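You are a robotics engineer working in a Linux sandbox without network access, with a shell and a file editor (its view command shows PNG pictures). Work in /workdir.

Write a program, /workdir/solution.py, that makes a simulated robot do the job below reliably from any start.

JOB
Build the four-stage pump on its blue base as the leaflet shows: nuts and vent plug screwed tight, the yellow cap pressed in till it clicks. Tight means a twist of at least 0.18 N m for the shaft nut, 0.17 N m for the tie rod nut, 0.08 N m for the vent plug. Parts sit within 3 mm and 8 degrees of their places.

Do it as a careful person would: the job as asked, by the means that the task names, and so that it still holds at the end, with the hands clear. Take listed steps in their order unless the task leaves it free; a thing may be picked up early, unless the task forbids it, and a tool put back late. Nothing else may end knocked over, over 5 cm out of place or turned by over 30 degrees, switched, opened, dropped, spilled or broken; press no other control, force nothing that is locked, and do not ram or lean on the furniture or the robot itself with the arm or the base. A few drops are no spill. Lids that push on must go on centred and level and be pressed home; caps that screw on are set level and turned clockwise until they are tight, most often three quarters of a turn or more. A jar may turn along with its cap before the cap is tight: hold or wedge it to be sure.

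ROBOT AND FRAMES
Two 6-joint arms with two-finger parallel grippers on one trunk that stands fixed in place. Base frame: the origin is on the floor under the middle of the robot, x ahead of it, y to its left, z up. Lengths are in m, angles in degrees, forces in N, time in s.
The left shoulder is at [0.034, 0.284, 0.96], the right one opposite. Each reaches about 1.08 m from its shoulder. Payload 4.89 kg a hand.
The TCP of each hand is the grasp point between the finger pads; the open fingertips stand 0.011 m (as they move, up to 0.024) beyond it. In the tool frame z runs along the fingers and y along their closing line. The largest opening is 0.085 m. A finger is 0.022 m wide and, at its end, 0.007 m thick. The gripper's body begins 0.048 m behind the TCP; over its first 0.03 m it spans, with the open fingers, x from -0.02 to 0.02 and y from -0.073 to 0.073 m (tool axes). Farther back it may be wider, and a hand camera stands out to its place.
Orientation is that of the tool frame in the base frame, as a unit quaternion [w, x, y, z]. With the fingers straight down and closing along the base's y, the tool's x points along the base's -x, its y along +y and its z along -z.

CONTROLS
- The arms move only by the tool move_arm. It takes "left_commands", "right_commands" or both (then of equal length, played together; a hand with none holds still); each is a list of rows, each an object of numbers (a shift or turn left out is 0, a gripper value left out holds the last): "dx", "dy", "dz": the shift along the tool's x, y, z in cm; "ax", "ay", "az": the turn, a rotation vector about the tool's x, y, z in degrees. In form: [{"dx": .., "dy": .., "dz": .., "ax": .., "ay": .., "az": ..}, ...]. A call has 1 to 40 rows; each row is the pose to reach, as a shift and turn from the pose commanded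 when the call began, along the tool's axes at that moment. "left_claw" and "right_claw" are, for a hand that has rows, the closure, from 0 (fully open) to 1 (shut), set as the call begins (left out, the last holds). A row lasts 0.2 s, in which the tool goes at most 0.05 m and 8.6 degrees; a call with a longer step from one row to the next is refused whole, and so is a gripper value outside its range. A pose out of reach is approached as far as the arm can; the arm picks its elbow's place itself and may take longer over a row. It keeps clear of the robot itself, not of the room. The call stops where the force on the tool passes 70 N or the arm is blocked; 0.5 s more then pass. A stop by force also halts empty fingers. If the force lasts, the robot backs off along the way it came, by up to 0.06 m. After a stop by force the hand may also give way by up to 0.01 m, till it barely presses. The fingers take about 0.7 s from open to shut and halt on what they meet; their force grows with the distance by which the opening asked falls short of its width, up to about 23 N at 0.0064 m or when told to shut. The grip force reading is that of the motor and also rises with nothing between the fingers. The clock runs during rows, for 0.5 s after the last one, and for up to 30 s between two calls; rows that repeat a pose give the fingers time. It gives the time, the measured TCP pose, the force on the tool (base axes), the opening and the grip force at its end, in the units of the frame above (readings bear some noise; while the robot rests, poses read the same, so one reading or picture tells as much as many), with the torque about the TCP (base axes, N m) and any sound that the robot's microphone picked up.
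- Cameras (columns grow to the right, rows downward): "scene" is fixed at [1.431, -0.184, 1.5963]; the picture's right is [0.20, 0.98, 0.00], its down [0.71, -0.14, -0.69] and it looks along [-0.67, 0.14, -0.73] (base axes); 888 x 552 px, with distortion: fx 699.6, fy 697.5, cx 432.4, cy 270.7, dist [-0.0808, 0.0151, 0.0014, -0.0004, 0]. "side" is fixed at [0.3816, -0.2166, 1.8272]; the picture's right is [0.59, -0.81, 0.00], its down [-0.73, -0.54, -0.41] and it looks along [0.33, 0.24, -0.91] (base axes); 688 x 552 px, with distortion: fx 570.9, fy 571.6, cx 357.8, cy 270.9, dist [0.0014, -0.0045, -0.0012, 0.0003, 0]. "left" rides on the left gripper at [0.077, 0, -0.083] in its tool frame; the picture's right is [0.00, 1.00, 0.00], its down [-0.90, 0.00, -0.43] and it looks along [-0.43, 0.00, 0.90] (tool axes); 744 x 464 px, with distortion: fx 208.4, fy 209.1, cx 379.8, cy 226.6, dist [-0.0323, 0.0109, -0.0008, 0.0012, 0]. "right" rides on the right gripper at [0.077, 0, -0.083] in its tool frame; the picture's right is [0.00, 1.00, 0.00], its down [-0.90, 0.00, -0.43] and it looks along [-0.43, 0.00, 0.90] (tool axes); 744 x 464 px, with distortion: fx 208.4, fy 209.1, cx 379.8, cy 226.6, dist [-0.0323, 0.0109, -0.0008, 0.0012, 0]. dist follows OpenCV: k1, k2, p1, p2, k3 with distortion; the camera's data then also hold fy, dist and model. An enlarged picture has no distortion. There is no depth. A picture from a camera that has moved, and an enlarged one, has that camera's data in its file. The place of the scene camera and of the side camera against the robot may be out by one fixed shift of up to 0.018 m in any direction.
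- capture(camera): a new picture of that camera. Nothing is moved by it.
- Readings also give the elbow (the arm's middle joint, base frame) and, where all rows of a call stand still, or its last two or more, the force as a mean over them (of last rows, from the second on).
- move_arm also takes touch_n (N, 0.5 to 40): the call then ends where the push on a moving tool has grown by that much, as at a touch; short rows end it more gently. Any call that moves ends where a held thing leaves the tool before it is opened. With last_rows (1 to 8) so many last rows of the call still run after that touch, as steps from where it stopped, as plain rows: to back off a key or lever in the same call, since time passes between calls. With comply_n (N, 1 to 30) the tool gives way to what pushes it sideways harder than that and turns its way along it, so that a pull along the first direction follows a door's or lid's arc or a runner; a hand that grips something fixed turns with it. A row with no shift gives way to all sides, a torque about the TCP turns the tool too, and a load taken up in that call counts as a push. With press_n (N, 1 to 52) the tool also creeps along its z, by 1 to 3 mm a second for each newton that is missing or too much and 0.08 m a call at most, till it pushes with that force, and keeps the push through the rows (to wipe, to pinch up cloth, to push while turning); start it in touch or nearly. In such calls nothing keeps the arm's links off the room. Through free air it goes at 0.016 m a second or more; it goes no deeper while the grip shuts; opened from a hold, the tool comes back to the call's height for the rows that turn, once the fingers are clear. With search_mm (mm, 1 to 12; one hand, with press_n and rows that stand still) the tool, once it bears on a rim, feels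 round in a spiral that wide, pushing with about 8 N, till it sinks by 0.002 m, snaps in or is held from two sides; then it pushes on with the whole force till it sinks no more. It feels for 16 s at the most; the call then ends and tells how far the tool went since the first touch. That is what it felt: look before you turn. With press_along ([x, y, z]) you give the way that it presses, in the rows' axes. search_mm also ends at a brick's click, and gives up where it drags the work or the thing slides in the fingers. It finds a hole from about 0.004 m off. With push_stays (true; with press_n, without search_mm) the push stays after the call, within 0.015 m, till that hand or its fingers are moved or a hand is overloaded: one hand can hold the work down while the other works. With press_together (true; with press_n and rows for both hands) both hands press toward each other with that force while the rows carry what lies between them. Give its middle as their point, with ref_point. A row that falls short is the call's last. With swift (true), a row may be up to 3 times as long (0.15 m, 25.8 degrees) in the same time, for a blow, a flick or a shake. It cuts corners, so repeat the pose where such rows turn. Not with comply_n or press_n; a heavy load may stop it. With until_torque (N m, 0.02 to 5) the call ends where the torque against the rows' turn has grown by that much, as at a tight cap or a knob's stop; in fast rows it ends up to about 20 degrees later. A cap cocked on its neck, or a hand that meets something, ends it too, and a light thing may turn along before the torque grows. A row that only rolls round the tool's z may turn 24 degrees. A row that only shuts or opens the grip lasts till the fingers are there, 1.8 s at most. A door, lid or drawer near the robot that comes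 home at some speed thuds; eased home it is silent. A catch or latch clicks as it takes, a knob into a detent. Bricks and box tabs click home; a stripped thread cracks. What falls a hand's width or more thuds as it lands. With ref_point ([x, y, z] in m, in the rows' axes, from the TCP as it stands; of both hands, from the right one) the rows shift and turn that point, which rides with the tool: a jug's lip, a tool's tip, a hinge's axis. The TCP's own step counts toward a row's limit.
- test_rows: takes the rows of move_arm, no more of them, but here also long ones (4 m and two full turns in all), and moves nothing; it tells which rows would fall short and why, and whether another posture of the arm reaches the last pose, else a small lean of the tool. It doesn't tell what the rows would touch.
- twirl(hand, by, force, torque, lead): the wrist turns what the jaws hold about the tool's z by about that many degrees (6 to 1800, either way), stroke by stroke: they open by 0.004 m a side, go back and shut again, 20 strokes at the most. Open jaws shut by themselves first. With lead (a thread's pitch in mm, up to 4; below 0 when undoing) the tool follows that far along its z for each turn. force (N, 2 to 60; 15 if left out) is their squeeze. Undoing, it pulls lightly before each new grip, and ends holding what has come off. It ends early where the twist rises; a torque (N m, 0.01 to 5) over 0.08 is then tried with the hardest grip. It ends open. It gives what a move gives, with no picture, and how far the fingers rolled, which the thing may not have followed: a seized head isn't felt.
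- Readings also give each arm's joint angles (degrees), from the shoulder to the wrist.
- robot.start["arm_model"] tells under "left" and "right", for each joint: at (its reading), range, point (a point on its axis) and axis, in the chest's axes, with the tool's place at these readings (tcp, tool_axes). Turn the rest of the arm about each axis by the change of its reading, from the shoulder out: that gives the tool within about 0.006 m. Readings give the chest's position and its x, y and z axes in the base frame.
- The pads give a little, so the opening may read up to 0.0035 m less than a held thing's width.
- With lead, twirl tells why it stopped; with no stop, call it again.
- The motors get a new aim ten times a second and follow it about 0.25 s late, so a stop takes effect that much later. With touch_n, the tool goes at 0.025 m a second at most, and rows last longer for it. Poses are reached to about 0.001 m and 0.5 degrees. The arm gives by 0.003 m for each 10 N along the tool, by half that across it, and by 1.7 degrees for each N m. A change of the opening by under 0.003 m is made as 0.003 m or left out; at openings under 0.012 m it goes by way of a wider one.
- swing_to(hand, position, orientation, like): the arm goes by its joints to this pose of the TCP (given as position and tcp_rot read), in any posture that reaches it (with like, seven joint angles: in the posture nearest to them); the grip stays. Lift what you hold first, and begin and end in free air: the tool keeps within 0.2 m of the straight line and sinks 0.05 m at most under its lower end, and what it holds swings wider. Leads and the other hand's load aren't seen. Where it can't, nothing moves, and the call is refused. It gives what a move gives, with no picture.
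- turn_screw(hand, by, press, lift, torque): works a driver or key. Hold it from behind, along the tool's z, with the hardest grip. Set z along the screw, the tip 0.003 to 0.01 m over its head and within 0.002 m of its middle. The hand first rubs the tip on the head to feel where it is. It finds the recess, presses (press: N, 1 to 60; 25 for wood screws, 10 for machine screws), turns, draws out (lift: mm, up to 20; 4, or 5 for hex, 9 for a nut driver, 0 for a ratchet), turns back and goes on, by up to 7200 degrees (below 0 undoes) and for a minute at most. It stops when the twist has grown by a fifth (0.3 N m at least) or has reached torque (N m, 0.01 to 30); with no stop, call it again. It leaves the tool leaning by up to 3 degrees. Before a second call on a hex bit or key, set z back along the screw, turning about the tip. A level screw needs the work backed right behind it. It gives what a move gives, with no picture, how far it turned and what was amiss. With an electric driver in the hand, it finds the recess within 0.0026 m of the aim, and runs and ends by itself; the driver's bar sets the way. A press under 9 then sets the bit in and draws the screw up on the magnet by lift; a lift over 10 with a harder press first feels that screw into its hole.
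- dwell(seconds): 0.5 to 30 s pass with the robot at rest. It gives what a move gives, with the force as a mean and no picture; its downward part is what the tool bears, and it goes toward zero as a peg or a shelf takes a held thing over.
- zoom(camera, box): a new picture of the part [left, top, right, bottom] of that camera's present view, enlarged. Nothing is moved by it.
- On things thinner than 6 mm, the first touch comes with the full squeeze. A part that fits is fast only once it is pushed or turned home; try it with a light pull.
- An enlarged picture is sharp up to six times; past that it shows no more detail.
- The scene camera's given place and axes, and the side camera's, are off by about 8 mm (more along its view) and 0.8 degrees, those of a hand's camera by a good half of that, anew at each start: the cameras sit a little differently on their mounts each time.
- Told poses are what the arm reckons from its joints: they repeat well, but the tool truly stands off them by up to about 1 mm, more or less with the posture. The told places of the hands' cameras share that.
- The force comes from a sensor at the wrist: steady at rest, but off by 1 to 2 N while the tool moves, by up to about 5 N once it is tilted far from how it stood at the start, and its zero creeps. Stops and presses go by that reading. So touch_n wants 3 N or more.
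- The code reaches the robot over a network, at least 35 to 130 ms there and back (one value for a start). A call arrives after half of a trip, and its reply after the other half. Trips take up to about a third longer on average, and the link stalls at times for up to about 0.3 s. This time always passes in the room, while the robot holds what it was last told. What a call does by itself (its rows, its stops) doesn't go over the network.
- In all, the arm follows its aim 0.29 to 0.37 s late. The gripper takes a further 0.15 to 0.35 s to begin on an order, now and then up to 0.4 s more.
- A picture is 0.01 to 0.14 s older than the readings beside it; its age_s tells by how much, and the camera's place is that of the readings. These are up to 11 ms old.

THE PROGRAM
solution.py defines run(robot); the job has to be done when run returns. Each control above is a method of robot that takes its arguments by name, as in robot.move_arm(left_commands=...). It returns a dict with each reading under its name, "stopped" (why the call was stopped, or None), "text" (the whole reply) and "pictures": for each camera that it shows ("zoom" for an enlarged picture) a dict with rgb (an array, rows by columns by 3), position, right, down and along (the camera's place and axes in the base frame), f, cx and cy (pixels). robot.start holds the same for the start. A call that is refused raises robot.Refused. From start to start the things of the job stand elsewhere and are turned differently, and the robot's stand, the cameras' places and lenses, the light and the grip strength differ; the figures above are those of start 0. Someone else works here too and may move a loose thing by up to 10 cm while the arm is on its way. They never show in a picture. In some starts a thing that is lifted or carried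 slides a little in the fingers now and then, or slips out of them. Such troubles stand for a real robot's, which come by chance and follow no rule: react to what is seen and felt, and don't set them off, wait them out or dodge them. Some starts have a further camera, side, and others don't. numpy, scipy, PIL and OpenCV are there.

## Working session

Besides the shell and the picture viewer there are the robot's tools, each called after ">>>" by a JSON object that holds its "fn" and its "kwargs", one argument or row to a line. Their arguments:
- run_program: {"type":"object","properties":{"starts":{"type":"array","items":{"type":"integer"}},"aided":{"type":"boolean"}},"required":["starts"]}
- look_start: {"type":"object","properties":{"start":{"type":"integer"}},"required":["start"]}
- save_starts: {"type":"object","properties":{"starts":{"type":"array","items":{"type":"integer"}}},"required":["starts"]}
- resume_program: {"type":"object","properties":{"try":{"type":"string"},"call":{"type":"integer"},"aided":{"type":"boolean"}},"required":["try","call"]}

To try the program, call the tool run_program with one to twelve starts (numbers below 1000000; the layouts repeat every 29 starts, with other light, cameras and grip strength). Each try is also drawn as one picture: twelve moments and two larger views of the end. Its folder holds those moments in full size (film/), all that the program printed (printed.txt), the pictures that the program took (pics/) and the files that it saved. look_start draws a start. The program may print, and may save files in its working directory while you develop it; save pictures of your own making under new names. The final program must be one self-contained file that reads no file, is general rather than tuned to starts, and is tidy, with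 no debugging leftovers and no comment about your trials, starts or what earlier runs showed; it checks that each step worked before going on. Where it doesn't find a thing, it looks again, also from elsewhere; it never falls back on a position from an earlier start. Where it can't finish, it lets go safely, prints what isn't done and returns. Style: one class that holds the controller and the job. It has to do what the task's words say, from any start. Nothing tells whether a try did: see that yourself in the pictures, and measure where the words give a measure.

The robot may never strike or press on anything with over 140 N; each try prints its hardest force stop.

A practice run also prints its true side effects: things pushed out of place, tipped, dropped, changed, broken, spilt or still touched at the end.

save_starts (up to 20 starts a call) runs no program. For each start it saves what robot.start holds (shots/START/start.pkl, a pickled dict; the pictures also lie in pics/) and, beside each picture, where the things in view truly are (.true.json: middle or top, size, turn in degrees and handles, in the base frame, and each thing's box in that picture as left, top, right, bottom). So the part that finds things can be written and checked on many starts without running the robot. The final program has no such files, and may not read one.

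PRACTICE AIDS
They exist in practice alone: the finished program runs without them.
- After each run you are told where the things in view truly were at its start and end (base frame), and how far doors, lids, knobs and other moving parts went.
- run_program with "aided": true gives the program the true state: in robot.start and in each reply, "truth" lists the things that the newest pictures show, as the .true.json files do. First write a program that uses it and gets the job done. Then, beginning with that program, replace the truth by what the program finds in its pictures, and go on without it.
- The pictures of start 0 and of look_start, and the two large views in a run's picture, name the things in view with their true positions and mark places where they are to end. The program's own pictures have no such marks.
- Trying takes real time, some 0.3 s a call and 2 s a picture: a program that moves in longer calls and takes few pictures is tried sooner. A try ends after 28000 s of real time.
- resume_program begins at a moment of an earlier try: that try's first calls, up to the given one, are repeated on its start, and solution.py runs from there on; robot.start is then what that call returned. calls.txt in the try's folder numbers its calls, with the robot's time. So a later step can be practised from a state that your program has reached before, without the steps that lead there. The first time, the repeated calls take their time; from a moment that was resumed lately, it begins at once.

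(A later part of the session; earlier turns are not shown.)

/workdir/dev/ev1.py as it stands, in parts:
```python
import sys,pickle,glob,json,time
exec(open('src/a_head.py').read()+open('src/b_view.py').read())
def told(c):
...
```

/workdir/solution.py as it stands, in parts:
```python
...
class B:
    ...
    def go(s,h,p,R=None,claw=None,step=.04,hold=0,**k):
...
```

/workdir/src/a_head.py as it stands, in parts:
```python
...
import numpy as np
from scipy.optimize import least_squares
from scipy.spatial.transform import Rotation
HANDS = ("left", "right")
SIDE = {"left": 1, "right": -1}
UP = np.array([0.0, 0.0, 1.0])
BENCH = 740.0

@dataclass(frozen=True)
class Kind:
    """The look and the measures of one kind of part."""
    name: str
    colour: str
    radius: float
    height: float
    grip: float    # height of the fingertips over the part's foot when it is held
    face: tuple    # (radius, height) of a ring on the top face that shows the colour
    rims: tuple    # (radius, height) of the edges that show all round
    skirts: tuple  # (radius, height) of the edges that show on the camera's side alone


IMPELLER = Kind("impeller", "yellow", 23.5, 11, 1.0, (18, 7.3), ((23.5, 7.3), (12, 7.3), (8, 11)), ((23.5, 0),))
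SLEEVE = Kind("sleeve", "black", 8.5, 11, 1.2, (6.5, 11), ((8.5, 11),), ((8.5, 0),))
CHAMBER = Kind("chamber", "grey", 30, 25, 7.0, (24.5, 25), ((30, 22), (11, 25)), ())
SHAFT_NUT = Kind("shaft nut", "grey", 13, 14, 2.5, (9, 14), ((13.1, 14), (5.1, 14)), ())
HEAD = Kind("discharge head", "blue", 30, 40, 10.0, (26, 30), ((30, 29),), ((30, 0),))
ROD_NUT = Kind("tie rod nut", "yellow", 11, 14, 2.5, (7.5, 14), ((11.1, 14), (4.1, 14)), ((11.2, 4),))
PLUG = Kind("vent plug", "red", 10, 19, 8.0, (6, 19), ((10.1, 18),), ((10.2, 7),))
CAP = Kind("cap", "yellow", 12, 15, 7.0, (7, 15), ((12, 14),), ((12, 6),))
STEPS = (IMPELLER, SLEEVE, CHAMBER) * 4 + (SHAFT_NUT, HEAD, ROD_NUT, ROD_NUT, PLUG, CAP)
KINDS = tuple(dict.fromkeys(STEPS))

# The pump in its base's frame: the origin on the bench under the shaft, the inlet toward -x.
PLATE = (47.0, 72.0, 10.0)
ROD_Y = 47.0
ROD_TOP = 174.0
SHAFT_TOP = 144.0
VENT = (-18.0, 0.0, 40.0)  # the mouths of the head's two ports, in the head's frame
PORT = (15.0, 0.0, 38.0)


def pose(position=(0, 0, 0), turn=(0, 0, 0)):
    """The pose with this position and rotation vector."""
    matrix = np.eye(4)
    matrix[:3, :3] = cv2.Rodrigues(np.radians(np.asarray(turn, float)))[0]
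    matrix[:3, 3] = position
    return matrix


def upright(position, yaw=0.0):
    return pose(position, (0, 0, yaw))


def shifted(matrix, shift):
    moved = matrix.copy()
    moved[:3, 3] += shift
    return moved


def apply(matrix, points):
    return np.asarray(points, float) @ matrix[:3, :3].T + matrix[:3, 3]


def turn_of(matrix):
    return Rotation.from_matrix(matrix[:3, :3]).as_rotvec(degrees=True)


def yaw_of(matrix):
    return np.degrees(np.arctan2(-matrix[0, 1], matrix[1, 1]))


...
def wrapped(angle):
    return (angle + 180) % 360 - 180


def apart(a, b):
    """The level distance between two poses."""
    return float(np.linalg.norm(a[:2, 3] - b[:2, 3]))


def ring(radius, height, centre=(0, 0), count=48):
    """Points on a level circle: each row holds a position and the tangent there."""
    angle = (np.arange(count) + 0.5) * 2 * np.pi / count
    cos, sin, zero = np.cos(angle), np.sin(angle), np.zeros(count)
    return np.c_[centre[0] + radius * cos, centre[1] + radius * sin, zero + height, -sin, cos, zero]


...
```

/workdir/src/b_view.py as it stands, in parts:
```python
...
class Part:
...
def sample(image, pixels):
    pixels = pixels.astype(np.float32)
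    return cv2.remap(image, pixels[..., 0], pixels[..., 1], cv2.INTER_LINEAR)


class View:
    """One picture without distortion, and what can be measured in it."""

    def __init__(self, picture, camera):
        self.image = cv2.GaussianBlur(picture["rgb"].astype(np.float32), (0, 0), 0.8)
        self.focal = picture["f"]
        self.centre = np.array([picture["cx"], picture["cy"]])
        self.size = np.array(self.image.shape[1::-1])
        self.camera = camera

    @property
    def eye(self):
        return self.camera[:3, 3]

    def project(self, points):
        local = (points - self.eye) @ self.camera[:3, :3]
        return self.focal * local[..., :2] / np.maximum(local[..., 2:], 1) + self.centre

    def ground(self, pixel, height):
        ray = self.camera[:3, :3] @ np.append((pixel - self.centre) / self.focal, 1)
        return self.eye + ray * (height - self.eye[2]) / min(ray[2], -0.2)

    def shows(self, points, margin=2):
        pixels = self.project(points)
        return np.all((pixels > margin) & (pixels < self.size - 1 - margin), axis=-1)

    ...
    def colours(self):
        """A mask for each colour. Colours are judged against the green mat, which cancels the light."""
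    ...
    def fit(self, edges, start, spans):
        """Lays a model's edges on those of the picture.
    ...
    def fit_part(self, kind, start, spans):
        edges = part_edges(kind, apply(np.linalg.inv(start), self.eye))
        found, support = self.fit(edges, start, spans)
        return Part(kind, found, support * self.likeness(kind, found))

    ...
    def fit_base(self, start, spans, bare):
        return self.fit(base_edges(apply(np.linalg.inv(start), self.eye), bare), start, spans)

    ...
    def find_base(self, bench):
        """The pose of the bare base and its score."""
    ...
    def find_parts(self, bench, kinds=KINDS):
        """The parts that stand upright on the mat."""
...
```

View /tmp/m.png

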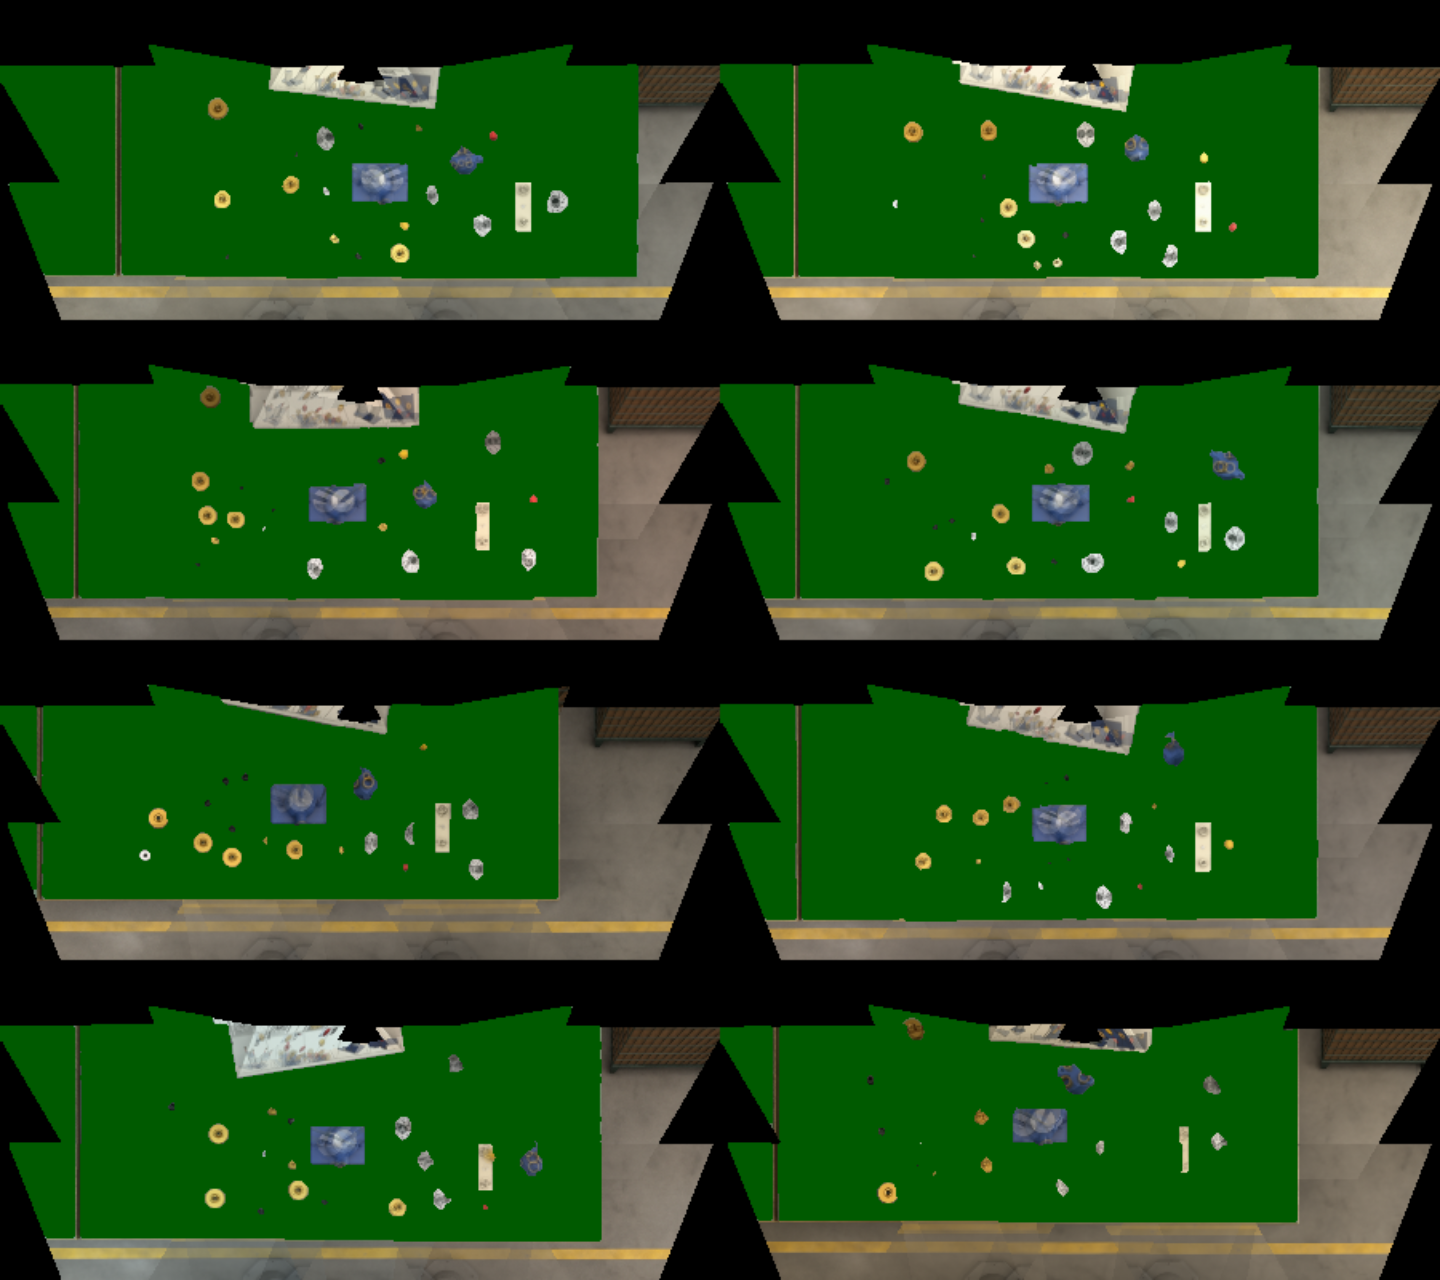

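```bash
cd /workdir && python3 - <<'E'
import re
s=open('src/a_head.py').read()
a=s.index('@dataclass(frozen=True)'); b=s.index('STEPS =')
s=s[:a]+'''@dataclass(frozen=True)
class Kind:
    """The look and the measures of one kind of part."""
    name: str
    colour: str
    grip: float    # height of the fingertips over the part's foot when it is held
    drums: tuple   # (radius, bottom, top) of the cylinders that make up the part, the gripped one first
    face: tuple    # (radius, height) of a ring on the top face that shows the colour
    rims: tuple    # (radius, height) of the edges that show all round
    skirts: tuple  # (radius, height) of the edges that show on the camera's side alone

    @property
    def radius(self):
        return self.drums[0][0]

    @property
    def height(self):
        return max(drum[2] for drum in self.drums)


# The pump in its base's frame: the origin on the bench under the shaft, the inlet toward -x.
PLATE = (47.0, 72.0, 10.0)
ROD_Y = 47.0
ROD_TOP = 174.0
SHAFT_TOP = 144.0
STAGE = 22.0
VENT = (-18.0, 0.0, 40.0)  # the mouths of the head's two ports, in the head's frame
PORT = (15.0, 0.0, 38.0)

IMPELLER = Kind("impeller", "yellow", 1.0, ((23.5, 0, 7.3), (8, 7.3, 11)),
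                (18, 7.3), ((23.5, 7.3), (12, 7.3), (8, 11)), ((23.5, 0),))
SLEEVE = Kind("sleeve", "black", 1.2, ((8.5, 0, 11),), (6.5, 11), ((8.5, 11),), ((8.5, 0),))
CHAMBER = Kind("chamber", "grey", 9.0, ((30, 0, 22), (26.7, 22, 25)), (24.5, 25), ((30, 22), (11, 25)), ())
SHAFT_NUT = Kind("shaft nut", "grey", 5.0, ((13, 4, 14), (8, 0, 4)), (9, 14), ((13.1, 14), (5.1, 14)), ())
HEAD = Kind("discharge head", "blue", 10.0,
            ((30, 0, 30), (8, 30, 40, VENT), (13, 30, 38, PORT), (9, 22, 30, (0, ROD_Y)), (9, 22, 30, (0, -ROD_Y))),
            (26, 30), ((30, 29),), ((30, 0),))
ROD_NUT = Kind("tie rod nut", "yellow", 3.0, ((11, 4, 14), (7, 0, 4)),
               (7.5, 14), ((11.1, 14), (4.1, 14)), ((11.2, 4),))
PLUG = Kind("vent plug", "red", 9.0, ((10, 7, 19), (4, 0, 7)), (6, 19), ((10.1, 18),), ((10.2, 7),))
CAP = Kind("cap", "yellow", 7.0, ((12, 6, 15), (8, 0, 6)), (7, 15), ((12, 14),), ((12, 6),))
'''+s[s.index('KINDS ='):].replace('KINDS = tuple(dict.fromkeys(STEPS))','KINDS = (IMPELLER, SLEEVE, CHAMBER, SHAFT_NUT, HEAD, ROD_NUT, PLUG, CAP)')
a=s.index('# The pump in its',s.index('KINDS =')); b=s.index('def pose(')
s=s[:a]+'''
@dataclass(frozen=True)
class Step:
    """One step of the leaflet."""
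    kind: Kind
    seat: tuple          # where the part's foot ends, in the base's frame
    entry: float         # the height of the foot at which the part begins to go on or in
    torque: float = 0.0  # N m, for a part that is screwed tight
    pitch: float = 0.0


HEAD_SEAT = 126.0
STEPS = (
    *(Step(kind, (0, 0, height + STAGE * stage), SHAFT_TOP) for stage in range(4)
      for kind, height in ((IMPELLER, 41.5), (SLEEVE, 52.5), (CHAMBER, 38.0))),
    Step(SHAFT_NUT, (0, 0, 129.5), SHAFT_TOP, 0.18, 1.25),
    Step(HEAD, (0, 0, HEAD_SEAT), ROD_TOP - 22),
    *(Step(ROD_NUT, (0, y, HEAD_SEAT + 30), ROD_TOP, 0.17, 1.0) for y in (ROD_Y, -ROD_Y)),
    Step(PLUG, (*VENT[:2], HEAD_SEAT + VENT[2] - 7), HEAD_SEAT + VENT[2], 0.08, 1.0),
    Step(CAP, (*PORT[:2], HEAD_SEAT + PORT[2] - 6), HEAD_SEAT + PORT[2]),
)


'''+s[b:]
s=s.replace('''def yaw_of(''','''def tool_pose(x, y, z, yaw, lean):
    """The tool with its fingers down. A positive lean swings them ahead, away from the camera's side."""
    return upright((x, y, z), yaw) @ pose(turn=(0, 180 - lean, 0))


def coordinates(tool):
    """The arguments of tool_pose that give this pose."""
    return np.append(tool[:3, 3], (yaw_of(tool), np.degrees(np.arctan2(-tool[2, 0], -tool[2, 2]))))


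def yaw_of(''')
s=s.replace('from scipy.optimize','from scipy.ndimage import binary_fill_holes\nfrom scipy.optimize')
open('src/a_head.py','w').write(s)
E
cat > src/c_body.py <<'E'
def fingertip(gap):
    """How far the fingertips stand beyond the TCP; they swing on links of 57.5 mm."""
    return np.sqrt(57.5 ** 2 - (gap / 2 - 5.7) ** 2) - 33


def grasp(kind, yaw, lean):
    """The tool's pose in the frame of the part that it holds. Leaning pads grip near their lower corner."""
    offset = np.clip(0.37 * lean, -8, 8)
    height = kind.grip + (11 - abs(offset)) * np.sin(np.radians(abs(lean)))
    return tool_pose(0, 0, height, yaw, lean) @ pose((-offset, 0, -fingertip(2 * kind.radius)))


def arm_line(hand, tool):
    """The arm's joints from the wrist back to the elbow, and by how much it could still stretch."""
    shoulder = np.array([60, 420 * SIDE[hand], 960])
    wrist = apply(tool, (0, 0, -242))
    x, y, _ = wrist - shoulder
    pan = np.arctan2(y, x) + SIDE[hand] * np.arcsin(134 / np.hypot(x, y))
    across = np.array([-np.sin(pan), np.cos(pan), 0])
    ahead = np.cross(tool[:3, 2], across)
    ahead /= np.linalg.norm(ahead)
    knuckle = wrist - 100 * ahead
    forearm = knuckle + 134 * SIDE[hand] * across
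    span = np.linalg.norm(forearm - shoulder)
    along = (forearm - shoulder) / span
    upper = min(425, (span ** 2 + 425 ** 2 - 392 ** 2) / (2 * span))
    elbow = shoulder + upper * along + np.sqrt(425 ** 2 - upper ** 2) * np.cross(along, across)
    return (wrist, knuckle - 20 * ahead, forearm, elbow), 811 - span


def within_reach(hand, tool):
    """The pose, drawn toward the shoulder if the arm would fall short of it."""
    while True:
        joints, spare = arm_line(hand, tool)
        if spare >= 0:
            return tool
        back = (joints[3] - joints[2]) * (1, 1, 0)
        tool = shifted(tool, back * (0.5 - spare) / np.linalg.norm(back))


def drum_points(radius, bottom, top, centre=(0, 0)):
    """Points on the side and the top of an upright cylinder."""
    rings = [(radius, z) for z in np.arange(top, bottom, -6.0)] + [(r, top) for r in np.arange(radius - 6, 0, -6.0)]
    return np.vstack([ring(r, z, centre, int(r) + 5)[:, :3] for r, z in rings])


def part_points(kind, where):
    return apply(where, np.vstack([drum_points(*drum) for drum in kind.drums]))


def base_points(where):
    plate = list(itertools.product(np.linspace(-1, 1, 14), np.linspace(-1, 1, 21), [1])) * np.array(PLATE)
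    drums = ((37, 10, 38), (14, 10, 38, (-48, 0)), (5, 38, SHAFT_TOP),
             (3, 10, ROD_TOP, (0, ROD_Y)), (3, 10, ROD_TOP, (0, -ROD_Y)))
    return apply(where, np.vstack([plate] + [drum_points(*drum) for drum in drums]))


def clearance(hand, tool, gap, obstacles, load=None):
    """The room between obstacle points and the hand, its arm and its load (points in the tool's frame)."""
    half, tip = gap / 2, fingertip(gap)
    boxes = [
        ((-11, half, tip - 40), (11, half + 8, tip)),        # pad
        ((-14, half, tip - 45), (14, half + 18, tip - 24)),  # finger
        ((-20, half, -78), (20, half + 31, tip - 44)),       # its links
        ((-20, -64, -95), (20, 64, -48)),                    # palm
        ((-58, -22, -125), (100, 22, -76)),                  # camera and its counterpart
        ((-38, -38, -250), (38, 38, -78)),                   # wrist
    ]
    if load is not None:
        boxes.append((load.min(axis=0), load.max(axis=0)))
    local = (obstacles - tool[:3, 3]) @ tool[:3, :3]
    local[:, 1] = np.abs(local[:, 1])
    local = local[(np.abs(local[:, 0] - 20) < 100) & (local[:, 1] < 95) & (local[:, 2] < 60)]
    room = min(np.maximum(low - local, local - high).max(axis=1).min(initial=20) for low, high in np.array(boxes))
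    tall = obstacles[obstacles[:, 2] > BENCH + 60]
    for a, b in itertools.pairwise(arm_line(hand, tool)[0]):
        share = np.clip((tall - a) @ (b - a) / np.sum((b - a) ** 2), 0, 1)
        room = min(room, np.linalg.norm(tall - a - np.outer(share, b - a), axis=1).min(initial=100) - 52)
    return room
E
cat > src/d_job.py <<'E'
CELL = 4.0
GRID = np.stack(np.meshgrid(np.arange(500, 1400, CELL), np.arange(-900, 900, CELL), [BENCH], indexing="ij"),
                -1)[:, :, 0]
YAWS = sorted(range(-130, 131, 10), key=abs)
LEANS = (0, 2, 4, 7, 10, 14, 18, 22, 26, 30, 34, 38, 42)
PLAY = 14.0    # by how much the fingers open wider than the part that they go round
NARROW = 17.0  # the opening of an idle hand
CARRY = 50.0   # fingertips and loads travel this high, over the tallest loose part


class Hitch(Exception):
    """Something did not go as planned, and the step has to be taken up again."""


class Slip(Hitch):
    """The part has left the fingers."""


@dataclass
class Plan:
    """One carry: the tool's poses at its two ends."""
    hand: str
    part: Part
    take: np.ndarray
    leave: np.ndarray


class PumpBuilder:
    """Controls the robot and does the job. One hand works at a time, while the other is parked."""

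    def __init__(self, robot):
        self.robot = robot
        self.readings = dict(robot.start)
        self.hand = HANDS[1]
        self.aims = {hand: self.measured(hand) for hand in HANDS}  # the poses last commanded
        self.mounts = {hand: np.eye(4) for hand in HANDS}          # each camera's true pose from its told one
        self.benches = dict.fromkeys(HANDS, BENCH)                 # the bench's height, as each arm reckons it
        self.bases = {}                                            # the base's pose, likewise
        self.mat = np.zeros(GRID.shape[:2], bool)
        self.fixtures = np.zeros((0, 3))
        self.loose, self.fitted = [], []
        self.held = None                                           # its pose is in the tool's frame

    # Motion

    @property
    def aim(self):
        return self.aims[self.hand]

    @property
    def bench(self):
        return self.benches[self.hand]

    @property
    def base(self):
        return self.bases[self.hand]

    @property
    def gap(self):
        return 1000 * self.readings[f"{self.hand}_finger_gap"]

    def measured(self, hand=None):
        hand = hand or self.hand
        turn = Rotation.from_quat(np.roll(self.readings[f"{hand}_tcp_rot"], -1)).as_rotvec(degrees=True)
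        return pose(1000 * np.array(self.readings[f"{hand}_position"]), turn)

    def call(self, control, **arguments):
        reply = getattr(self.robot, control)(**arguments)
        self.readings.update(reply)
        return reply

    def move(self, *goals, gap=None, stride=45.0, rest=0, **options):
        """Moves the working hand through the goals. Returns whether a touch or a twist ended the move."""
        way = []
        for a, b in itertools.pairwise(map(coordinates, (self.aim, *goals))):
            count = int(max(np.linalg.norm(b[:3] - a[:3]) / stride, np.linalg.norm(b[3:] - a[3:]) / 8)) + 1
            way += [tool_pose(*point) for point in np.linspace(a, b, count + 1)[1:]]
        way += way[-1:] * rest
        if gap is not None:
            options[f"{self.hand}_claw"] = float(np.clip(1 - gap / 85, 0, 1))
        for leg in (way[first:first + 20] for first in range(0, len(way), 20)):
            steps = [np.linalg.inv(self.aim) @ tool for tool in leg]
            rows = [dict(zip(("dx", "dy", "dz", "ax", "ay", "az"), np.append(step[:3, 3] / 10, turn_of(step)).tolist()))
                    for step in steps]
            stopped = self.call("move_arm", **{f"{self.hand}_commands": rows}, **options)["stopped"]
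            miss = np.linalg.inv(leg[-1]) @ self.measured()
            astray = np.linalg.norm(miss[:3, 3]) > 5
            # Readings scatter round the commanded pose, so the truth is taken to lie between the two.
            self.aims[self.hand] = leg[-1] @ (miss if stopped or astray or "press_n" in options
                                              else pose(miss[:3, 3] / 2, turn_of(miss) / 2))
            if self.held and ("left the tool" in (stopped or "") or self.gap < self.held.kind.radius):
                raise Slip("it slipped out of the fingers")
            if stopped and "as was asked" in stopped or "press_n" in options:
                return True
            if stopped or astray:
                raise Hitch(stopped or "the arm fell short")
        return False

    def grip(self, gap):
        self.move(self.aim, gap=gap, rest=3)

    def route(self, goal, via, obstacles):
        """Poses that lead to the goal by way of a point, high enough to clear everything, and their cost."""
        start, end = coordinates(self.aim), coordinates(goal)
        line = [start]
        for a, b in itertools.pairwise((start, np.append(via, (start + end)[2:] / 2), end)):
            count = int(max(np.linalg.norm(b[:2] - a[:2]) / 22, np.linalg.norm(b[3:] - a[3:]) / 7.5)) + 1
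            line += list(np.linspace(a, b, count + 1)[1:])
        load = self.held and part_points(self.held.kind, self.held.pose)
        lowest = self.bench + CARRY + fingertip(self.gap) + (self.held.kind.grip if self.held else 0)
        heights, cost = [], 0.0
        for x, y, z, yaw, lean in line:
            over_pump = self.bases and np.hypot(*(self.base[:2, 3] - (x, y))) < 125
            if self.held:
                z = end[2] if over_pump else lowest
                cost += 40 * bool(np.any(np.hypot(*(obstacles[:, :2] - (x, y)).T) < self.held.kind.radius + 8))
            for z in max(z, lowest) + np.arange(0, 200, 12):
                tool = within_reach(self.hand, tool_pose(x, y, z, yaw, lean))
                if clearance(self.hand, tool, self.gap, obstacles, load) > 7:
                    break
            else:
                cost += 1e4
            heights.append(z)
        heights = maximum_filter1d(heights, 3)
        heights = np.minimum(np.maximum.accumulate(heights), np.maximum.accumulate(heights[::-1])[::-1])
        poses = [within_reach(self.hand, tool_pose(x, y, z, yaw, lean))
                 for (x, y, _, yaw, lean), z in zip(line, heights)] + [goal]
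        cost += sum(np.linalg.norm(a[:3, 3] - b[:3, 3]) for a, b in itertools.pairwise([self.aim] + poses))
        return cost, poses

    def travel(self, goal, gap=None):
        """Takes the hand to a pose over the bench. Loads are carried low, and over bare mat where that is near."""
        obstacles = self.obstacles()
        middle = (self.aim[:2, 3] + goal[:2, 3]) / 2
        routes = [self.route(goal, middle, obstacles)]
        if apart(self.aim, goal) > 100 and (self.held or routes[0][0] > 1e4):
            spots = self.free_spots(40)
            vias = {tuple(min(spots, key=lambda spot: np.hypot(*(spot - middle - shift))))
                    for shift in itertools.product((-160, -70, 0, 70), (-80, 0, 80)) if len(spots)}
            routes += [self.route(goal, via, obstacles) for via in vias]
        self.move(*min(routes, key=lambda route: route[0])[1], gap=gap)

    def park(self):
        self.travel(tool_pose(560, 520 * SIDE[self.hand], 1020, 0, 0))

    def use(self, hand):
        if hand != self.hand:
            self.park()
            self.hand = hand

    # Looking

    def look(self, point, radius):
        """An enlarged picture, by the working hand's camera, of what lies within the radius of the point."""
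        camera = self.measured() @ pose((77, 0, -83), (0, -25.5, 0)) @ pose(turn=(0, 0, 90))
        local = apply(np.linalg.inv(camera), point)
        lens = self.robot.start["pictures"][self.hand]
        size = np.array(lens["rgb"].shape[1::-1])
        half = size * np.clip(lens["f"] * radius / local[2] / size[1], 0.085, 0.27)
        middle = np.clip(lens["f"] * local[:2] / local[2] + (lens["cx"], lens["cy"]), half, size - half)
        box = [int(edge) for edge in (*(middle - half), *(middle + half))]
        return View(self.call("zoom", camera=self.hand, box=box)["pictures"]["zoom"], self.mounts[self.hand])

    def overlook(self, x, y, yaw=0.0):
        """A wide picture of the bench round a point, from high up."""
        point = np.array([x, y, self.bench])
        for lean in range(0, 45, 5):
            tool = tool_pose(*point, yaw, lean) @ pose((-30, 0, -270 / np.cos(np.radians(lean))))
            if arm_line(self.hand, tool)[1] > 0:
                break
        self.travel(within_reach(self.hand, tool), NARROW)
        return self.look(point, 220)

    def note(self, view):
        """Brings the list of loose parts up to date with a picture. Returns the parts found in it."""
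        def gone(part):
            face = apply(part.pose, ring(*part.kind.face)[:, :3])
            return view.shows(face).all() and view.share("mat", face) > 0.6

        self.loose = [part for part in self.loose if not gone(part)]
        found = []
        for part in view.find_parts(self.bench):
            if self.bases and np.all(np.abs(apply(np.linalg.inv(self.base), part.pose[:3, 3])) < np.add(PLATE, 6)):
                continue
            rivals = [other for other in self.loose
                      if apart(other.pose, part.pose) < 0.8 * (other.kind.radius + part.kind.radius)]
            if all(other.kind is part.kind or other.score < part.score for other in rivals):
                part.score = max(other.score for other in rivals + [part])
                self.loose = [other for other in self.loose if other not in rivals] + [part]
                found.append(part)
        return found

    def calibrate(self, views):
        """Finds the camera's true place on the hand, from parts that show in several pictures."""
        marks, sightings = [], []
        for view in views:
            for part in view.find_parts(self.bench):
                if part.score > 0.65:
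                    marks.append(part)
                    mark = next(number for number, other in enumerate(marks)
                                if other.kind is part.kind and apart(other.pose, part.pose) < 25)
                    face = apply(part.pose, (0, 0, part.kind.face[1]))
                    sightings.append((mark, view, view.project(face), face[2]))
        if not sightings:
            return
        numbers = np.array([sighting[0] for sighting in sightings])
        same = numbers[:, None] == numbers

        def misses(change):
            self.mounts[self.hand][:] = pose(change[:3], change[3:])
            places = np.array([view.ground(pixel, height)[:2] for _, view, pixel, height in sightings])
            scatter = places - same @ places / same.sum(axis=1, keepdims=True)
            return np.r_[scatter.ravel() / 0.25, change[:3] / 6, change[3:] / 0.6]

        misses(least_squares(misses, np.zeros(6), loss="soft_l1").x)

    def survey(self):
        """Looks over the bench with both hands: calibrates their cameras and finds the base and the parts."""
        views = []
        for hand in HANDS:
            self.use(hand)
            side = SIDE[hand]
            own = [self.overlook(x, y * side) for x, y in ((760, 470), (1000, 440), (1000, 150), (760, 130))]
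            own += [self.overlook(760, 300 * side, yaw) for yaw in (-80, 80)]
            self.calibrate(own)
            views += own
        base, score = max((view.find_base(self.bench) for view in views), key=lambda fit: fit[1])
        if score < 0.4:
            raise Hitch("the base is not to be seen")
        self.bases = dict.fromkeys(HANDS, base)
        self.chart(views)
        for hand, own in zip(HANDS[::-1], (views[6:], views[:6])):
            self.use(hand)
            self.feel_bench()
            self.calibrate(own + self.close_views())
            self.measure_base()

    def feel_bench(self):
        """Measures the bench's height by touching bare mat with the fingertips."""
        spot = min(self.free_spots(40), key=lambda spot: np.hypot(*(spot - (760, 250 * SIDE[self.hand]))))
        touch = tool_pose(*spot, self.bench + fingertip(NARROW), 0, 0)
        self.travel(shifted(touch, 25 * UP))
        if self.move(shifted(touch, -8 * UP), stride=2, touch_n=3):
            self.benches[self.hand] = self.aim[2, 3] - fingertip(self.gap)

    def close_views(self):
        """Pictures of one part from close by, with the hand turned round it."""
        mark = min((part for part in self.loose if part.score > 0.65), key=lambda part: np.hypot(
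            *(part.pose[:2, 3] - (720, self.base[1, 3] + 300 * SIDE[self.hand]))) - 4 * min(part.kind.radius, 25))
        views = []
        for yaw in (-100, 0, 100):
            tool = within_reach(self.hand, tool_pose(*mark.pose[:2, 3], self.bench + CARRY + 25, yaw, 0))
            if clearance(self.hand, tool, NARROW, self.obstacles()) > 7:
                self.travel(tool)
                views.append(self.look(mark.pose[:3, 3], 80))
        return views

    def measure_base(self):
        """Measures the base from close above it, with the working hand turned to either side."""
        fits = []
        for yaw in (70, -70):
            self.travel(within_reach(self.hand, self.base @ tool_pose(0, 0, 210, yaw, 0)))
            view = self.look(apply(self.base, (0, 0, 110)), 100)
            fits.append(view.fit_base(shifted(self.base, (self.bench - self.base[2, 3]) * UP), (4, 4, 0, 0, 0, 2), True)[0])
        self.bases[self.hand] = upright(np.mean(fits, axis=0)[:3, 3], yaw_of(np.mean(fits, axis=0)))

    def chart(self, views):
        """Maps the parts, the bare mat, and what else stands on it: low things in its midst, the leaflet behind."""
        for view in views:
            self.note(view)
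            green = cv2.blur(sample(view.colours["mat"], view.project(GRID)), (3, 3)) > 0.75
            self.mat |= binary_opening(green, iterations=2)
        others = ~self.mat
        for part in self.loose:
            self.mat |= np.linalg.norm(GRID - part.pose[:3, 3], axis=2) < (60 if part.kind is HEAD else part.kind.radius + 8)
        low = GRID[binary_opening(binary_fill_holes(self.mat) & ~self.mat, np.ones((5, 5)))]
        low = low[np.any(np.abs(apply(np.linalg.inv(self.base), low)) > np.add(PLATE, 25), axis=1)]
        hidden = binary_opening(~self.mat, np.ones((25, 1))) & (GRID[..., 0] > self.base[0, 3] + 80)
        edge = GRID[1:][hidden[1:] & self.mat[:-1]][::3]
        leaflet = [edge + (0.25 * height, 0, height) for height in range(4, 290, 12)]
        self.fixtures = np.vstack([low + 16 * UP, low + 8 * UP, *leaflet, base_points(self.base)])

    # Planning

    def obstacles(self, but=None):
        parts = [part for part in self.loose + self.fitted if part is not but]
        return np.vstack([self.fixtures] + [part_points(part.kind, part.pose) for part in parts])

    def free_spots(self, radius):
        """Points of the mat with nothing within the radius."""
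        free = self.mat.astype(np.uint8)
        cells = np.rint((self.obstacles()[:, :2] - GRID[0, 0, :2]) / CELL).astype(int)
        free[tuple(np.clip(cells, 0, np.array(free.shape) - 1).T)] = 0
        room = CELL * cv2.distanceTransform(free, cv2.DIST_L2, 5)
        return GRID[::4, ::4, :2][room[::4, ::4] > radius]

    @staticmethod
    def roomy(hand, tools, gap, obstacles, needed=2.0):
        """Those of the poses that the hand can take without touching anything, the roomiest first."""
        rated = []
        for tool in tools:
            if abs(yaw_of(tool)) <= max(YAWS) + 1 and arm_line(hand, tool)[1] > 0:
                tips = apply(tool, [(x, 0, fingertip(gap - PLAY)) for x in (-11, 11)])[:, 2].min()
                room = min(clearance(hand, tool, gap, obstacles[obstacles[:, 2] > tips]), 8)
                if room > needed:
                    rated.append((room - abs(yaw_of(tool)) / 200, tool))
        return [tool for _, tool in sorted(rated, key=lambda rating: -rating[0])]

    def takes(self, hand, part, lean, yaws=range(0, 360, 10)):
        """The poses in which the hand can take a loose part."""
        tools = [part.pose @ grasp(part.kind, yaw, lean) for yaw in yaws]
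        tools = [tool for tool in tools if arm_line(hand, shifted(tool, CARRY * UP))[1] > 0]
        return self.roomy(hand, tools, 2 * part.kind.radius + PLAY, self.obstacles(part)) if tools else []

    def leaves(self, hand, step, lean):
        """The poses in which the hand can let go of the step's part: at its seat or, where the palm would
        meet the shaft's end, as far down the shaft as it gets."""
        seat = self.bases[hand] @ pose(step.seat)
        tools = [seat @ grasp(step.kind, yaw, lean) for yaw in YAWS
                 if step.kind is not HEAD or abs(abs(yaw) - 90) <= 40]
        tools = [tool for tool in tools
                 if arm_line(hand, shifted(tool, (step.entry + 5 - step.seat[2]) * UP))[1] > 0]
        obstacles = self.obstacles()
        for lift in np.arange(0, max(1, 88 - step.seat[2]), 4):
            found = self.roomy(hand, [shifted(tool, lift * UP) for tool in tools], 2 * step.kind.radius + 8, obstacles)
            if found:
                return found
        return []

    def direct_plan(self, step, parts, leaves):
        """A carry of one of the parts straight to its seat, with the hand as upright as may be."""
        for (hand, lean), ends in leaves.items():
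            for part in parts:
                for end in ends if step.kind is HEAD else ends[:1]:
                    yaws = [yaw_of(end) - yaw_of(self.bases[hand])] if step.kind is HEAD else range(0, 360, 10)
                    for take in self.takes(hand, part, lean, yaws):
                        return Plan(hand, part, take, end)
        return None

    def relay_plan(self, step, parts, leaves):
        """A carry of one of the parts to a free spot from which it can go straight to its seat."""
        spots = self.free_spots((ROD_Y if step.kind is HEAD else step.kind.radius) + 28)
        for lean, part, hand in itertools.product(LEANS, parts, HANDS):
            for take in self.takes(hand, part, lean)[:1]:
                hold = np.linalg.inv(part.pose) @ take
                near = [spot for spot in spots if all(
                    arm_line(arm, tool_pose(*spot, BENCH + 90, 0, tilt))[1] > 12
                    for arm, tilt in ((hand, lean), next(iter(leaves))))]
                near.sort(key=lambda spot: sum(np.hypot(*(spot - end[:2, 3])) for end in (part.pose, self.base))
                          + 300 * (np.hypot(*(spot - self.base[:2, 3])) < 130))
                for spot in near[:25]:
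                    tools = [upright((*spot, self.benches[hand]), yaw) @ hold for yaw in range(0, 360, 15)]
                    for end in self.roomy(hand, tools, 2 * step.kind.radius + PLAY, self.obstacles(part), 6)[::4]:
                        if arm_line(hand, shifted(end, CARRY * UP))[1] > 0 and self.direct_plan(
                                step, [Part(part.kind, end @ np.linalg.inv(hold))], leaves):
                            return Plan(hand, part, take, end)
        return None

    # Handling

    def candidates(self, kind):
        """The loose parts of a kind, the surest first. Searches the bench if none is known."""
        places = itertools.product((0, 50), HANDS, (760, 1000), (130, 460))
        while not any(part.kind is kind for part in self.loose):
            yaw, hand, x, y = next(places, [None] * 4)
            if not hand:
                raise Hitch("none is to be seen")
            self.use(hand)
            self.note(self.overlook(x, y * SIDE[hand], -yaw * SIDE[hand]))
        wanted = sum(step.kind is kind for step in STEPS[len(self.fitted):])
        return sorted((part for part in self.loose if part.kind is kind), key=lambda part: -part.score)[:wanted]

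    def pick(self, plan):
        """Looks at the part again from close by, and takes it."""
        kind, gap = plan.part.kind, 2 * plan.part.kind.radius + PLAY
        self.use(plan.hand)
        self.travel(shifted(plan.take, CARRY * UP))
        self.grip(gap)
        seen = self.note(self.look(plan.part.pose[:3, 3], 85))
        part = next((part for part in seen if part.kind is kind and apart(part.pose, plan.part.pose) < 12), None)
        if not part:
            self.loose = [other for other in self.loose if other is not plan.part]
            self.note(self.overlook(*plan.part.pose[:2, 3]))
            raise Hitch("it is no longer where it was")
        if kind is not HEAD:
            part.pose[:3, :3] = plan.part.pose[:3, :3]
        take = part.pose @ np.linalg.inv(plan.part.pose) @ plan.take
        self.move(shifted(take, (kind.height + 8) * UP))
        if self.move(take, touch_n=8):
            raise Hitch("the fingers met something")
        self.grip(0)
        if abs(self.gap - 2 * kind.radius + 1) > 3:
            self.grip(gap)
            raise Hitch("the fingers did not close on it")
        self.loose.remove(part)
        self.held = Part(kind, np.linalg.inv(self.measured()) @ part.pose)
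        self.inspect_held((2, 2, 0, 0, 0, 3 * (kind is HEAD)))

    def inspect_held(self, spans):
        tool = self.measured()
        kind, where = self.held.kind, tool @ self.held.pose
        view = self.look(apply(where, (0, 0, kind.face[1])), kind.radius + 14)
        self.held.pose = np.linalg.inv(tool) @ view.fit_part(kind, where, spans).pose

    def release(self, play=PLAY):
        """Opens the fingers. Returns the part where it was let go."""
        part, self.held = Part(self.held.kind, self.measured() @ self.held.pose, 1.0), None
        self.grip(2 * part.kind.radius + play)
        return part

    def set_down(self, leave):
        """Sets the held part on the mat."""
        self.travel(shifted(leave, CARRY * UP))
        self.move(shifted(leave, -0.5 * UP), touch_n=5)
        self.loose.append(self.release())

    def insert(self, step, leave):
        """Brings the held part over its seat and lowers it."""
        seat = self.base @ pose(step.seat)
        if step.kind is HEAD:
            x, y, z, yaw, lean = coordinates(leave)
            leave = tool_pose(x, y, z, yaw + wrapped(yaw_of(seat) - yaw_of(leave @ self.held.pose)), lean)
        foot = (leave @ self.held.pose)[:3, 3]
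        leave = shifted(leave, (seat[:3, 3] - foot) * (1, 1, 0))
        over = shifted(leave, (self.bench + step.entry + 5 - foot[2]) * UP)
        self.travel(within_reach(self.hand, shifted(over, 5 * UP)))
        self.check_held()
        self.move(over)
        self.move(shifted(leave, -1.0 * UP), stride=4, touch_n=5)
        self.finish(step)

    def check_held(self):
        pass

    def finish(self, step):
        self.fitted.append(self.release(8))
        self.fitted[-1].pose = self.base @ pose(step.seat)
        self.travel(within_reach(self.hand, shifted(self.aim, (self.bench + 210 - self.aim[2, 3]) * UP)))
        self.verify(step)

    def verify(self, step):
        pass

    def attempt(self, step):
        leans = (0,) if step.torque else LEANS[:8]
        hands = sorted(HANDS, key=lambda hand: hand != self.hand)
        leaves = {(hand, lean): ends for lean in leans for hand in hands if (ends := self.leaves(hand, step, lean))}
        if not leaves:
            raise Hitch("no hand reaches its place")
        parts = self.candidates(step.kind)
        if plan := self.direct_plan(step, parts, leaves):
            self.pick(plan)
            self.insert(step, plan.leave)
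        elif plan := self.relay_plan(step, parts, leaves):
            self.pick(plan)
            self.set_down(plan.leave)
        else:
            raise Hitch("no hand can take it")

    def build(self):
        if not self.bases:
            self.survey()
        while len(self.fitted) < len(STEPS):
            count = len(self.fitted)
            for _ in range(8):
                try:
                    self.attempt(STEPS[count])
                except Slip as hitch:
                    print(hitch)
                    self.held = None
                    self.note(self.overlook(*self.aim[:2, 3]))
                except Hitch as hitch:
                    print(hitch)
                    if self.held:
                        return
                if len(self.fitted) > count:
                    break
            else:
                return
        self.park()
E
python3 - <<'E'
s=open('/workdir/src/a_head.py').read()
s=s.replace('import binary_fill_holes','import binary_fill_holes, binary_opening, maximum_filter1d')
open('/workdir/src/a_head.py','w').write(s)
s=open('/workdir/src/b_view.py').read()
s=s.replace('def __init__(self, picture, camera):','def __init__(self, picture, mount):').replace('''        self.camera = camera

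''','''        axes = Rotation.from_matrix(np.transpose([picture[axis] for axis in ("right", "down", "along")]))
        self.told = pose(1000 * np.array(picture["position"]), axes.as_rotvec(degrees=True))
        self.mount = mount

    @property
    def camera(self):
        return self.told @ self.mount

''')
open('/workdir/src/b_view.py','w').write(s)
E
cat > dev/tail.py <<'E'


# ---------------------------------------------------------------- development harness
import pickle, time, traceback, sys, os
np.set_printoptions(precision=2, suppress=True, linewidth=200)
LOG = []
def log(*a):
    with open('log.txt', 'a') as f: print(*a, file=f)
def P6(M): return np.r_[M[:3, 3], turn_of(M)]
class Dev(PumpBuilder):
    n = 0; npic = 0
    def call(self, control, **k):
        o = super().call(control, **k); self.n += 1; h = self.hand
        who = [f.name for f in traceback.extract_stack()[:-1] if f.name not in ('move', 'call', 'look', 'travel', 'grip', 'wrapper')][-1]
        extra = [l for l in o['text'].split('\n') if not l.startswith(('left_', 'right_', 'chest', 't:', 'right joints', 'left joints'))]
        if control == 'zoom':
            pic = dict(o['pictures']['zoom']); self.npic += 1
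            cv2.imwrite(f'v{self.n:03d}.jpg', pic.pop('rgb')[..., ::-1], [cv2.IMWRITE_JPEG_QUALITY, 96, cv2.IMWRITE_JPEG_SAMPLING_FACTOR, cv2.IMWRITE_JPEG_SAMPLING_FACTOR_444]) if SAVE else pic.pop('rgb')
            LOG.append(dict(pic, n=self.n, k=self.npic, who=who, hand=h, tool=self.measured(), mount=self.mounts[h].copy(), bench=self.bench, step=len(self.fitted), base=self.bases.get(h), gap=self.gap,
                            held=self.held and (self.held.kind.name, self.held.pose.copy()), truth=o.get('truth')))
            log(f'  {self.n} {who} zoom')
        else:
            opts = {a: (round(b, 2) if isinstance(b, float) else b) for a, b in k.items() if not a.endswith('commands')}
            log(f"  {self.n} t{o['t']} {who} {control} {h[0]} {len(k.get(h + '_commands', []))} {opts} {coordinates(self.measured())} F{o[h + '_force']} T{o[h + '_wrist_torque']} gap {self.gap:.1f}", *extra)
        return o
    def keep(self):
        st = {k: v for k, v in self.__dict__.items() if k not in ('robot', 'readings')}
        def enc(v):
            if isinstance(v, Part): return ('Part', dict(v.__dict__, kind=v.kind.name))
            if isinstance(v, list): return [enc(x) for x in v]
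            if isinstance(v, Kind): return ('Kind', v.name)
            return v
        STATES[self.n] = pickle.dumps({k: enc(v) for k, v in st.items()})
    def load(self, path, n):
        def dec(v):
            if isinstance(v, tuple) and v[0] == 'Part': return Part(**dict(v[1], kind=next(k for k in KINDS if k.name == v[1]['kind'])))
            if isinstance(v, tuple) and v[0] == 'Kind': return next(k for k in KINDS if k.name == v[1])
            if isinstance(v, list): return [dec(x) for x in v]
            return v
        import zlib, base64
        self.__dict__.update({k: dec(v) for k, v in pickle.loads(zlib.decompress(base64.b64decode(path))).items()})
    def attempt(self, step):
        self.keep(); t = time.process_time()
        log(f'STEP {len(self.fitted)} {step.kind.name} at call {self.n}')
        try: return super().attempt(step)
        except Hitch as e:
            log('HITCH', len(self.fitted), step.kind.name, 'call', self.n, e); raise
        finally: log(f'   cpu {time.process_time() - t:.1f}')
    def pick(self, plan):
        log('PLAN', plan.hand, plan.part.kind.name, P6(plan.part.pose), f'{plan.part.score:.2f}', 'take', coordinates(plan.take), 'leave', coordinates(plan.leave))
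        return super().pick(plan)
    def survey(self):
        super().survey()
        for h in HANDS: log('CAL', h, P6(self.mounts[h]), f'bench {self.benches[h]:.2f}', 'base', P6(self.bases[h]))
        log('LOOSE', [(p.kind.name, *p.pose[:2, 3].round().tolist(), round(p.score, 2)) for p in sorted(self.loose, key=lambda p: p.kind.name)])
STATES = {}
SAVE = False
RESUME = None
def run(robot):
    d = Job(robot)
    try:
        if RESUME: d.load(RESUME, 0)
        d.build()
    except Exception:
        traceback.print_exc(file=sys.stdout); log(traceback.format_exc())
    finally:
        import gzip
        pickle.dump(LOG, open('views.pkl', 'wb')); pickle.dump(STATES, gzip.open('states.pkl.gz', 'wb'))
        print('fitted', len(d.fitted), 'calls', d.n, 't', d.readings['t'], 'cpu', round(time.process_time()))
Job = Dev
E
cat > dev/make.py <<'E'
"""make.py [final | extra.py [try call]]"""
import sys,glob,pickle,gzip,zlib,base64
src='\n\n'.join(open(f).read().rstrip('\n')+'\n' for f in sorted(glob.glob('/workdir/src/*.py')))
a=sys.argv[1:]
if a[:1]==['final']: src+='\n\ndef run(robot):\n    PumpBuilder(robot).build()\n'
else:
    src+=open('/workdir/dev/tail.py').read()
    if a and a[0]!='-': src+=open(a[0]).read()
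    if len(a)>2:
        st=pickle.load(gzip.open(f'/workdir/runs/{a[1]}/states.pkl.gz'))[int(a[2])]
        src+=f'RESUME={base64.b64encode(zlib.compress(st))!r}\n'
compile(src,'solution.py','exec')
open('/workdir/solution.py','w').write(src)
E
cat > dev/x1.py <<'E'
class Job(Dev):
    def check_held(self):
        old=self.held.pose.copy(); tool=self.measured(); kind=self.held.kind; where=tool@old
        view=self.look(apply(where,(0,0,kind.face[1])),kind.radius+14)
        for sp in ((3,3,0,0,0,0),(3,3,3,0,0,0)):
            p=view.fit_part(kind,where,sp); log('HELD',old[:3,3],(np.linalg.inv(tool)@p.pose)[:3,3]-old[:3,3],round(p.score,2))
    def verify(self,step):
        seat=self.base@pose(step.seat); view=self.look(seat[:3,3],step.kind.radius+30)
        for sp in ((0,0,6,0,0,0),(3,3,0,0,0,0),(3,3,4,0,0,0)):
            p=view.fit_part(step.kind,seat,sp); log('SEAT',p.pose[:3,3]-seat[:3,3],round(p.score,2))
    def scene(self,P,mag=6):
        p=SCENE or self.robot.start['pictures']['scene']; R=np.array([p['right'],p['down'],p['along']]); q=R@(P/1e3-p['position']); u,v=p['f']*q[:2]/q[2]+(p['cx'],p['cy'])
        self.call('zoom',camera='scene',box=[int(u-444/mag),int(v-276/mag),int(u+444/mag),int(v+276/mag)])
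    def finish(self,step):
        foot=(self.measured()@self.held.pose)[2,3]-self.bench
        log('FOOT',round(foot,1),'seat',step.seat[2],'entry',step.entry)
        if step.torque:
            self.keep(); P=apply(self.base,step.seat)+10*UP; self.scene(P)
            for i in range(6):
                o=self.call('twirl',hand=self.hand,by=1800 if i else 360,lead=step.pitch,torque=step.torque*1.3); self.scene(P)
                if o['stopped'] or 'twist' in o['text']: break
            self.aims[self.hand]=self.measured()
        super().finish(step)
        if len(self.fitted)>12: self.scene(apply(self.base,step.seat)+10*UP); self.keep()
SCENE=None
E
python3 dev/make.py dev/x1.py
```

```text
(no output)
```

>>> {"fn": "run_program", "kwargs": {
  "starts": [4],
  "aided": true
}}

```text
start 4: the program ran to its end; ended at 1433 s after 406 calls; force stops 0; side effects: none; picture: runs/008_start4/film.png
truly, at the start (base frame, m): stage impeller middle [0.788, 0.337, 0.745], turned 126.0 degrees; stage sleeve middle [0.75, 0.535, 0.745], turned 144.0 degrees; stage chamber middle [0.692, 0.031, 0.752], turned -46.0 degrees; stage impeller middle [0.682, 0.32, 0.745], turned -178.0 degrees; stage sleeve middle [0.742, 0.405, 0.745], turned 129.0 degrees; stage chamber middle [0.704, -0.346, 0.752], turned 49.0 degrees; stage impeller middle [0.724, 0.212, 0.745], turned 79.0 degrees; stage sleeve middle [0.679, 0.134, 0.745], turned 145.0 degrees; stage chamber middle [0.809, -0.09, 0.752], turned -112.0 degrees; stage impeller middle [0.886, 0.34, 0.745], turned 30.0 degrees; stage sleeve middle [0.636, 0.428, 0.745], turned 4.0 degrees; stage chamber middle [0.908, -0.237, 0.752], turned -120.0 degrees; discharge head middle [0.652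, -0.155, 0.76], turned -94.0 degrees; shaft nut middle [0.678, 0.382, 0.747], turned 160.0 degrees; tie rod nut middle [0.652, 0.234, 0.747], turned -86.0 degrees; tie rod nut middle [0.89, 0.224, 0.747], turned 156.0 degrees
truly, at the end (base frame, m): stage impeller middle [0.835, 0.1, 0.787], turned 80.0 degrees; stage sleeve middle [0.835, 0.1, 0.864], turned 97.0 degrees; stage chamber middle [0.836, 0.1, 0.812], turned -5.0 degrees; stage impeller middle [0.835, 0.1, 0.831], turned -121.0 degrees; stage sleeve middle [0.835, 0.099, 0.798], turned 169.0 degrees; stage chamber middle [0.836, 0.1, 0.835], turned 109.0 degrees; stage impeller middle [0.835, 0.1, 0.809], turned 126.0 degrees; stage sleeve middle [0.835, 0.1, 0.82], turned 99.0 degrees; stage chamber middle [0.836, 0.1, 0.79], turned -72.0 degrees; stage impeller middle [0.835, 0.1, 0.853], turned 74.0 degrees; stage sleeve middle [0.835, 0.1, 0.842], turned -42.0 degrees; stage chamber middle [0.836, 0.1, 0.857], turned -59.0 degrees; discharge head middle [0.835, 0.099, 0.887], turned -90.0 degrees; shaft nut middle [0.835, 0.1, 0.877], turned 146.0 degrees; tie rod nut middle [0.835, 0.147, 0.905], turned -114.0 degrees; tie rod nut middle [0.835, 0.053, 0.902], turned 11.0 degrees
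it is no longer where it was
fitted 18 calls 406 t 1432.6 cpu 43
```

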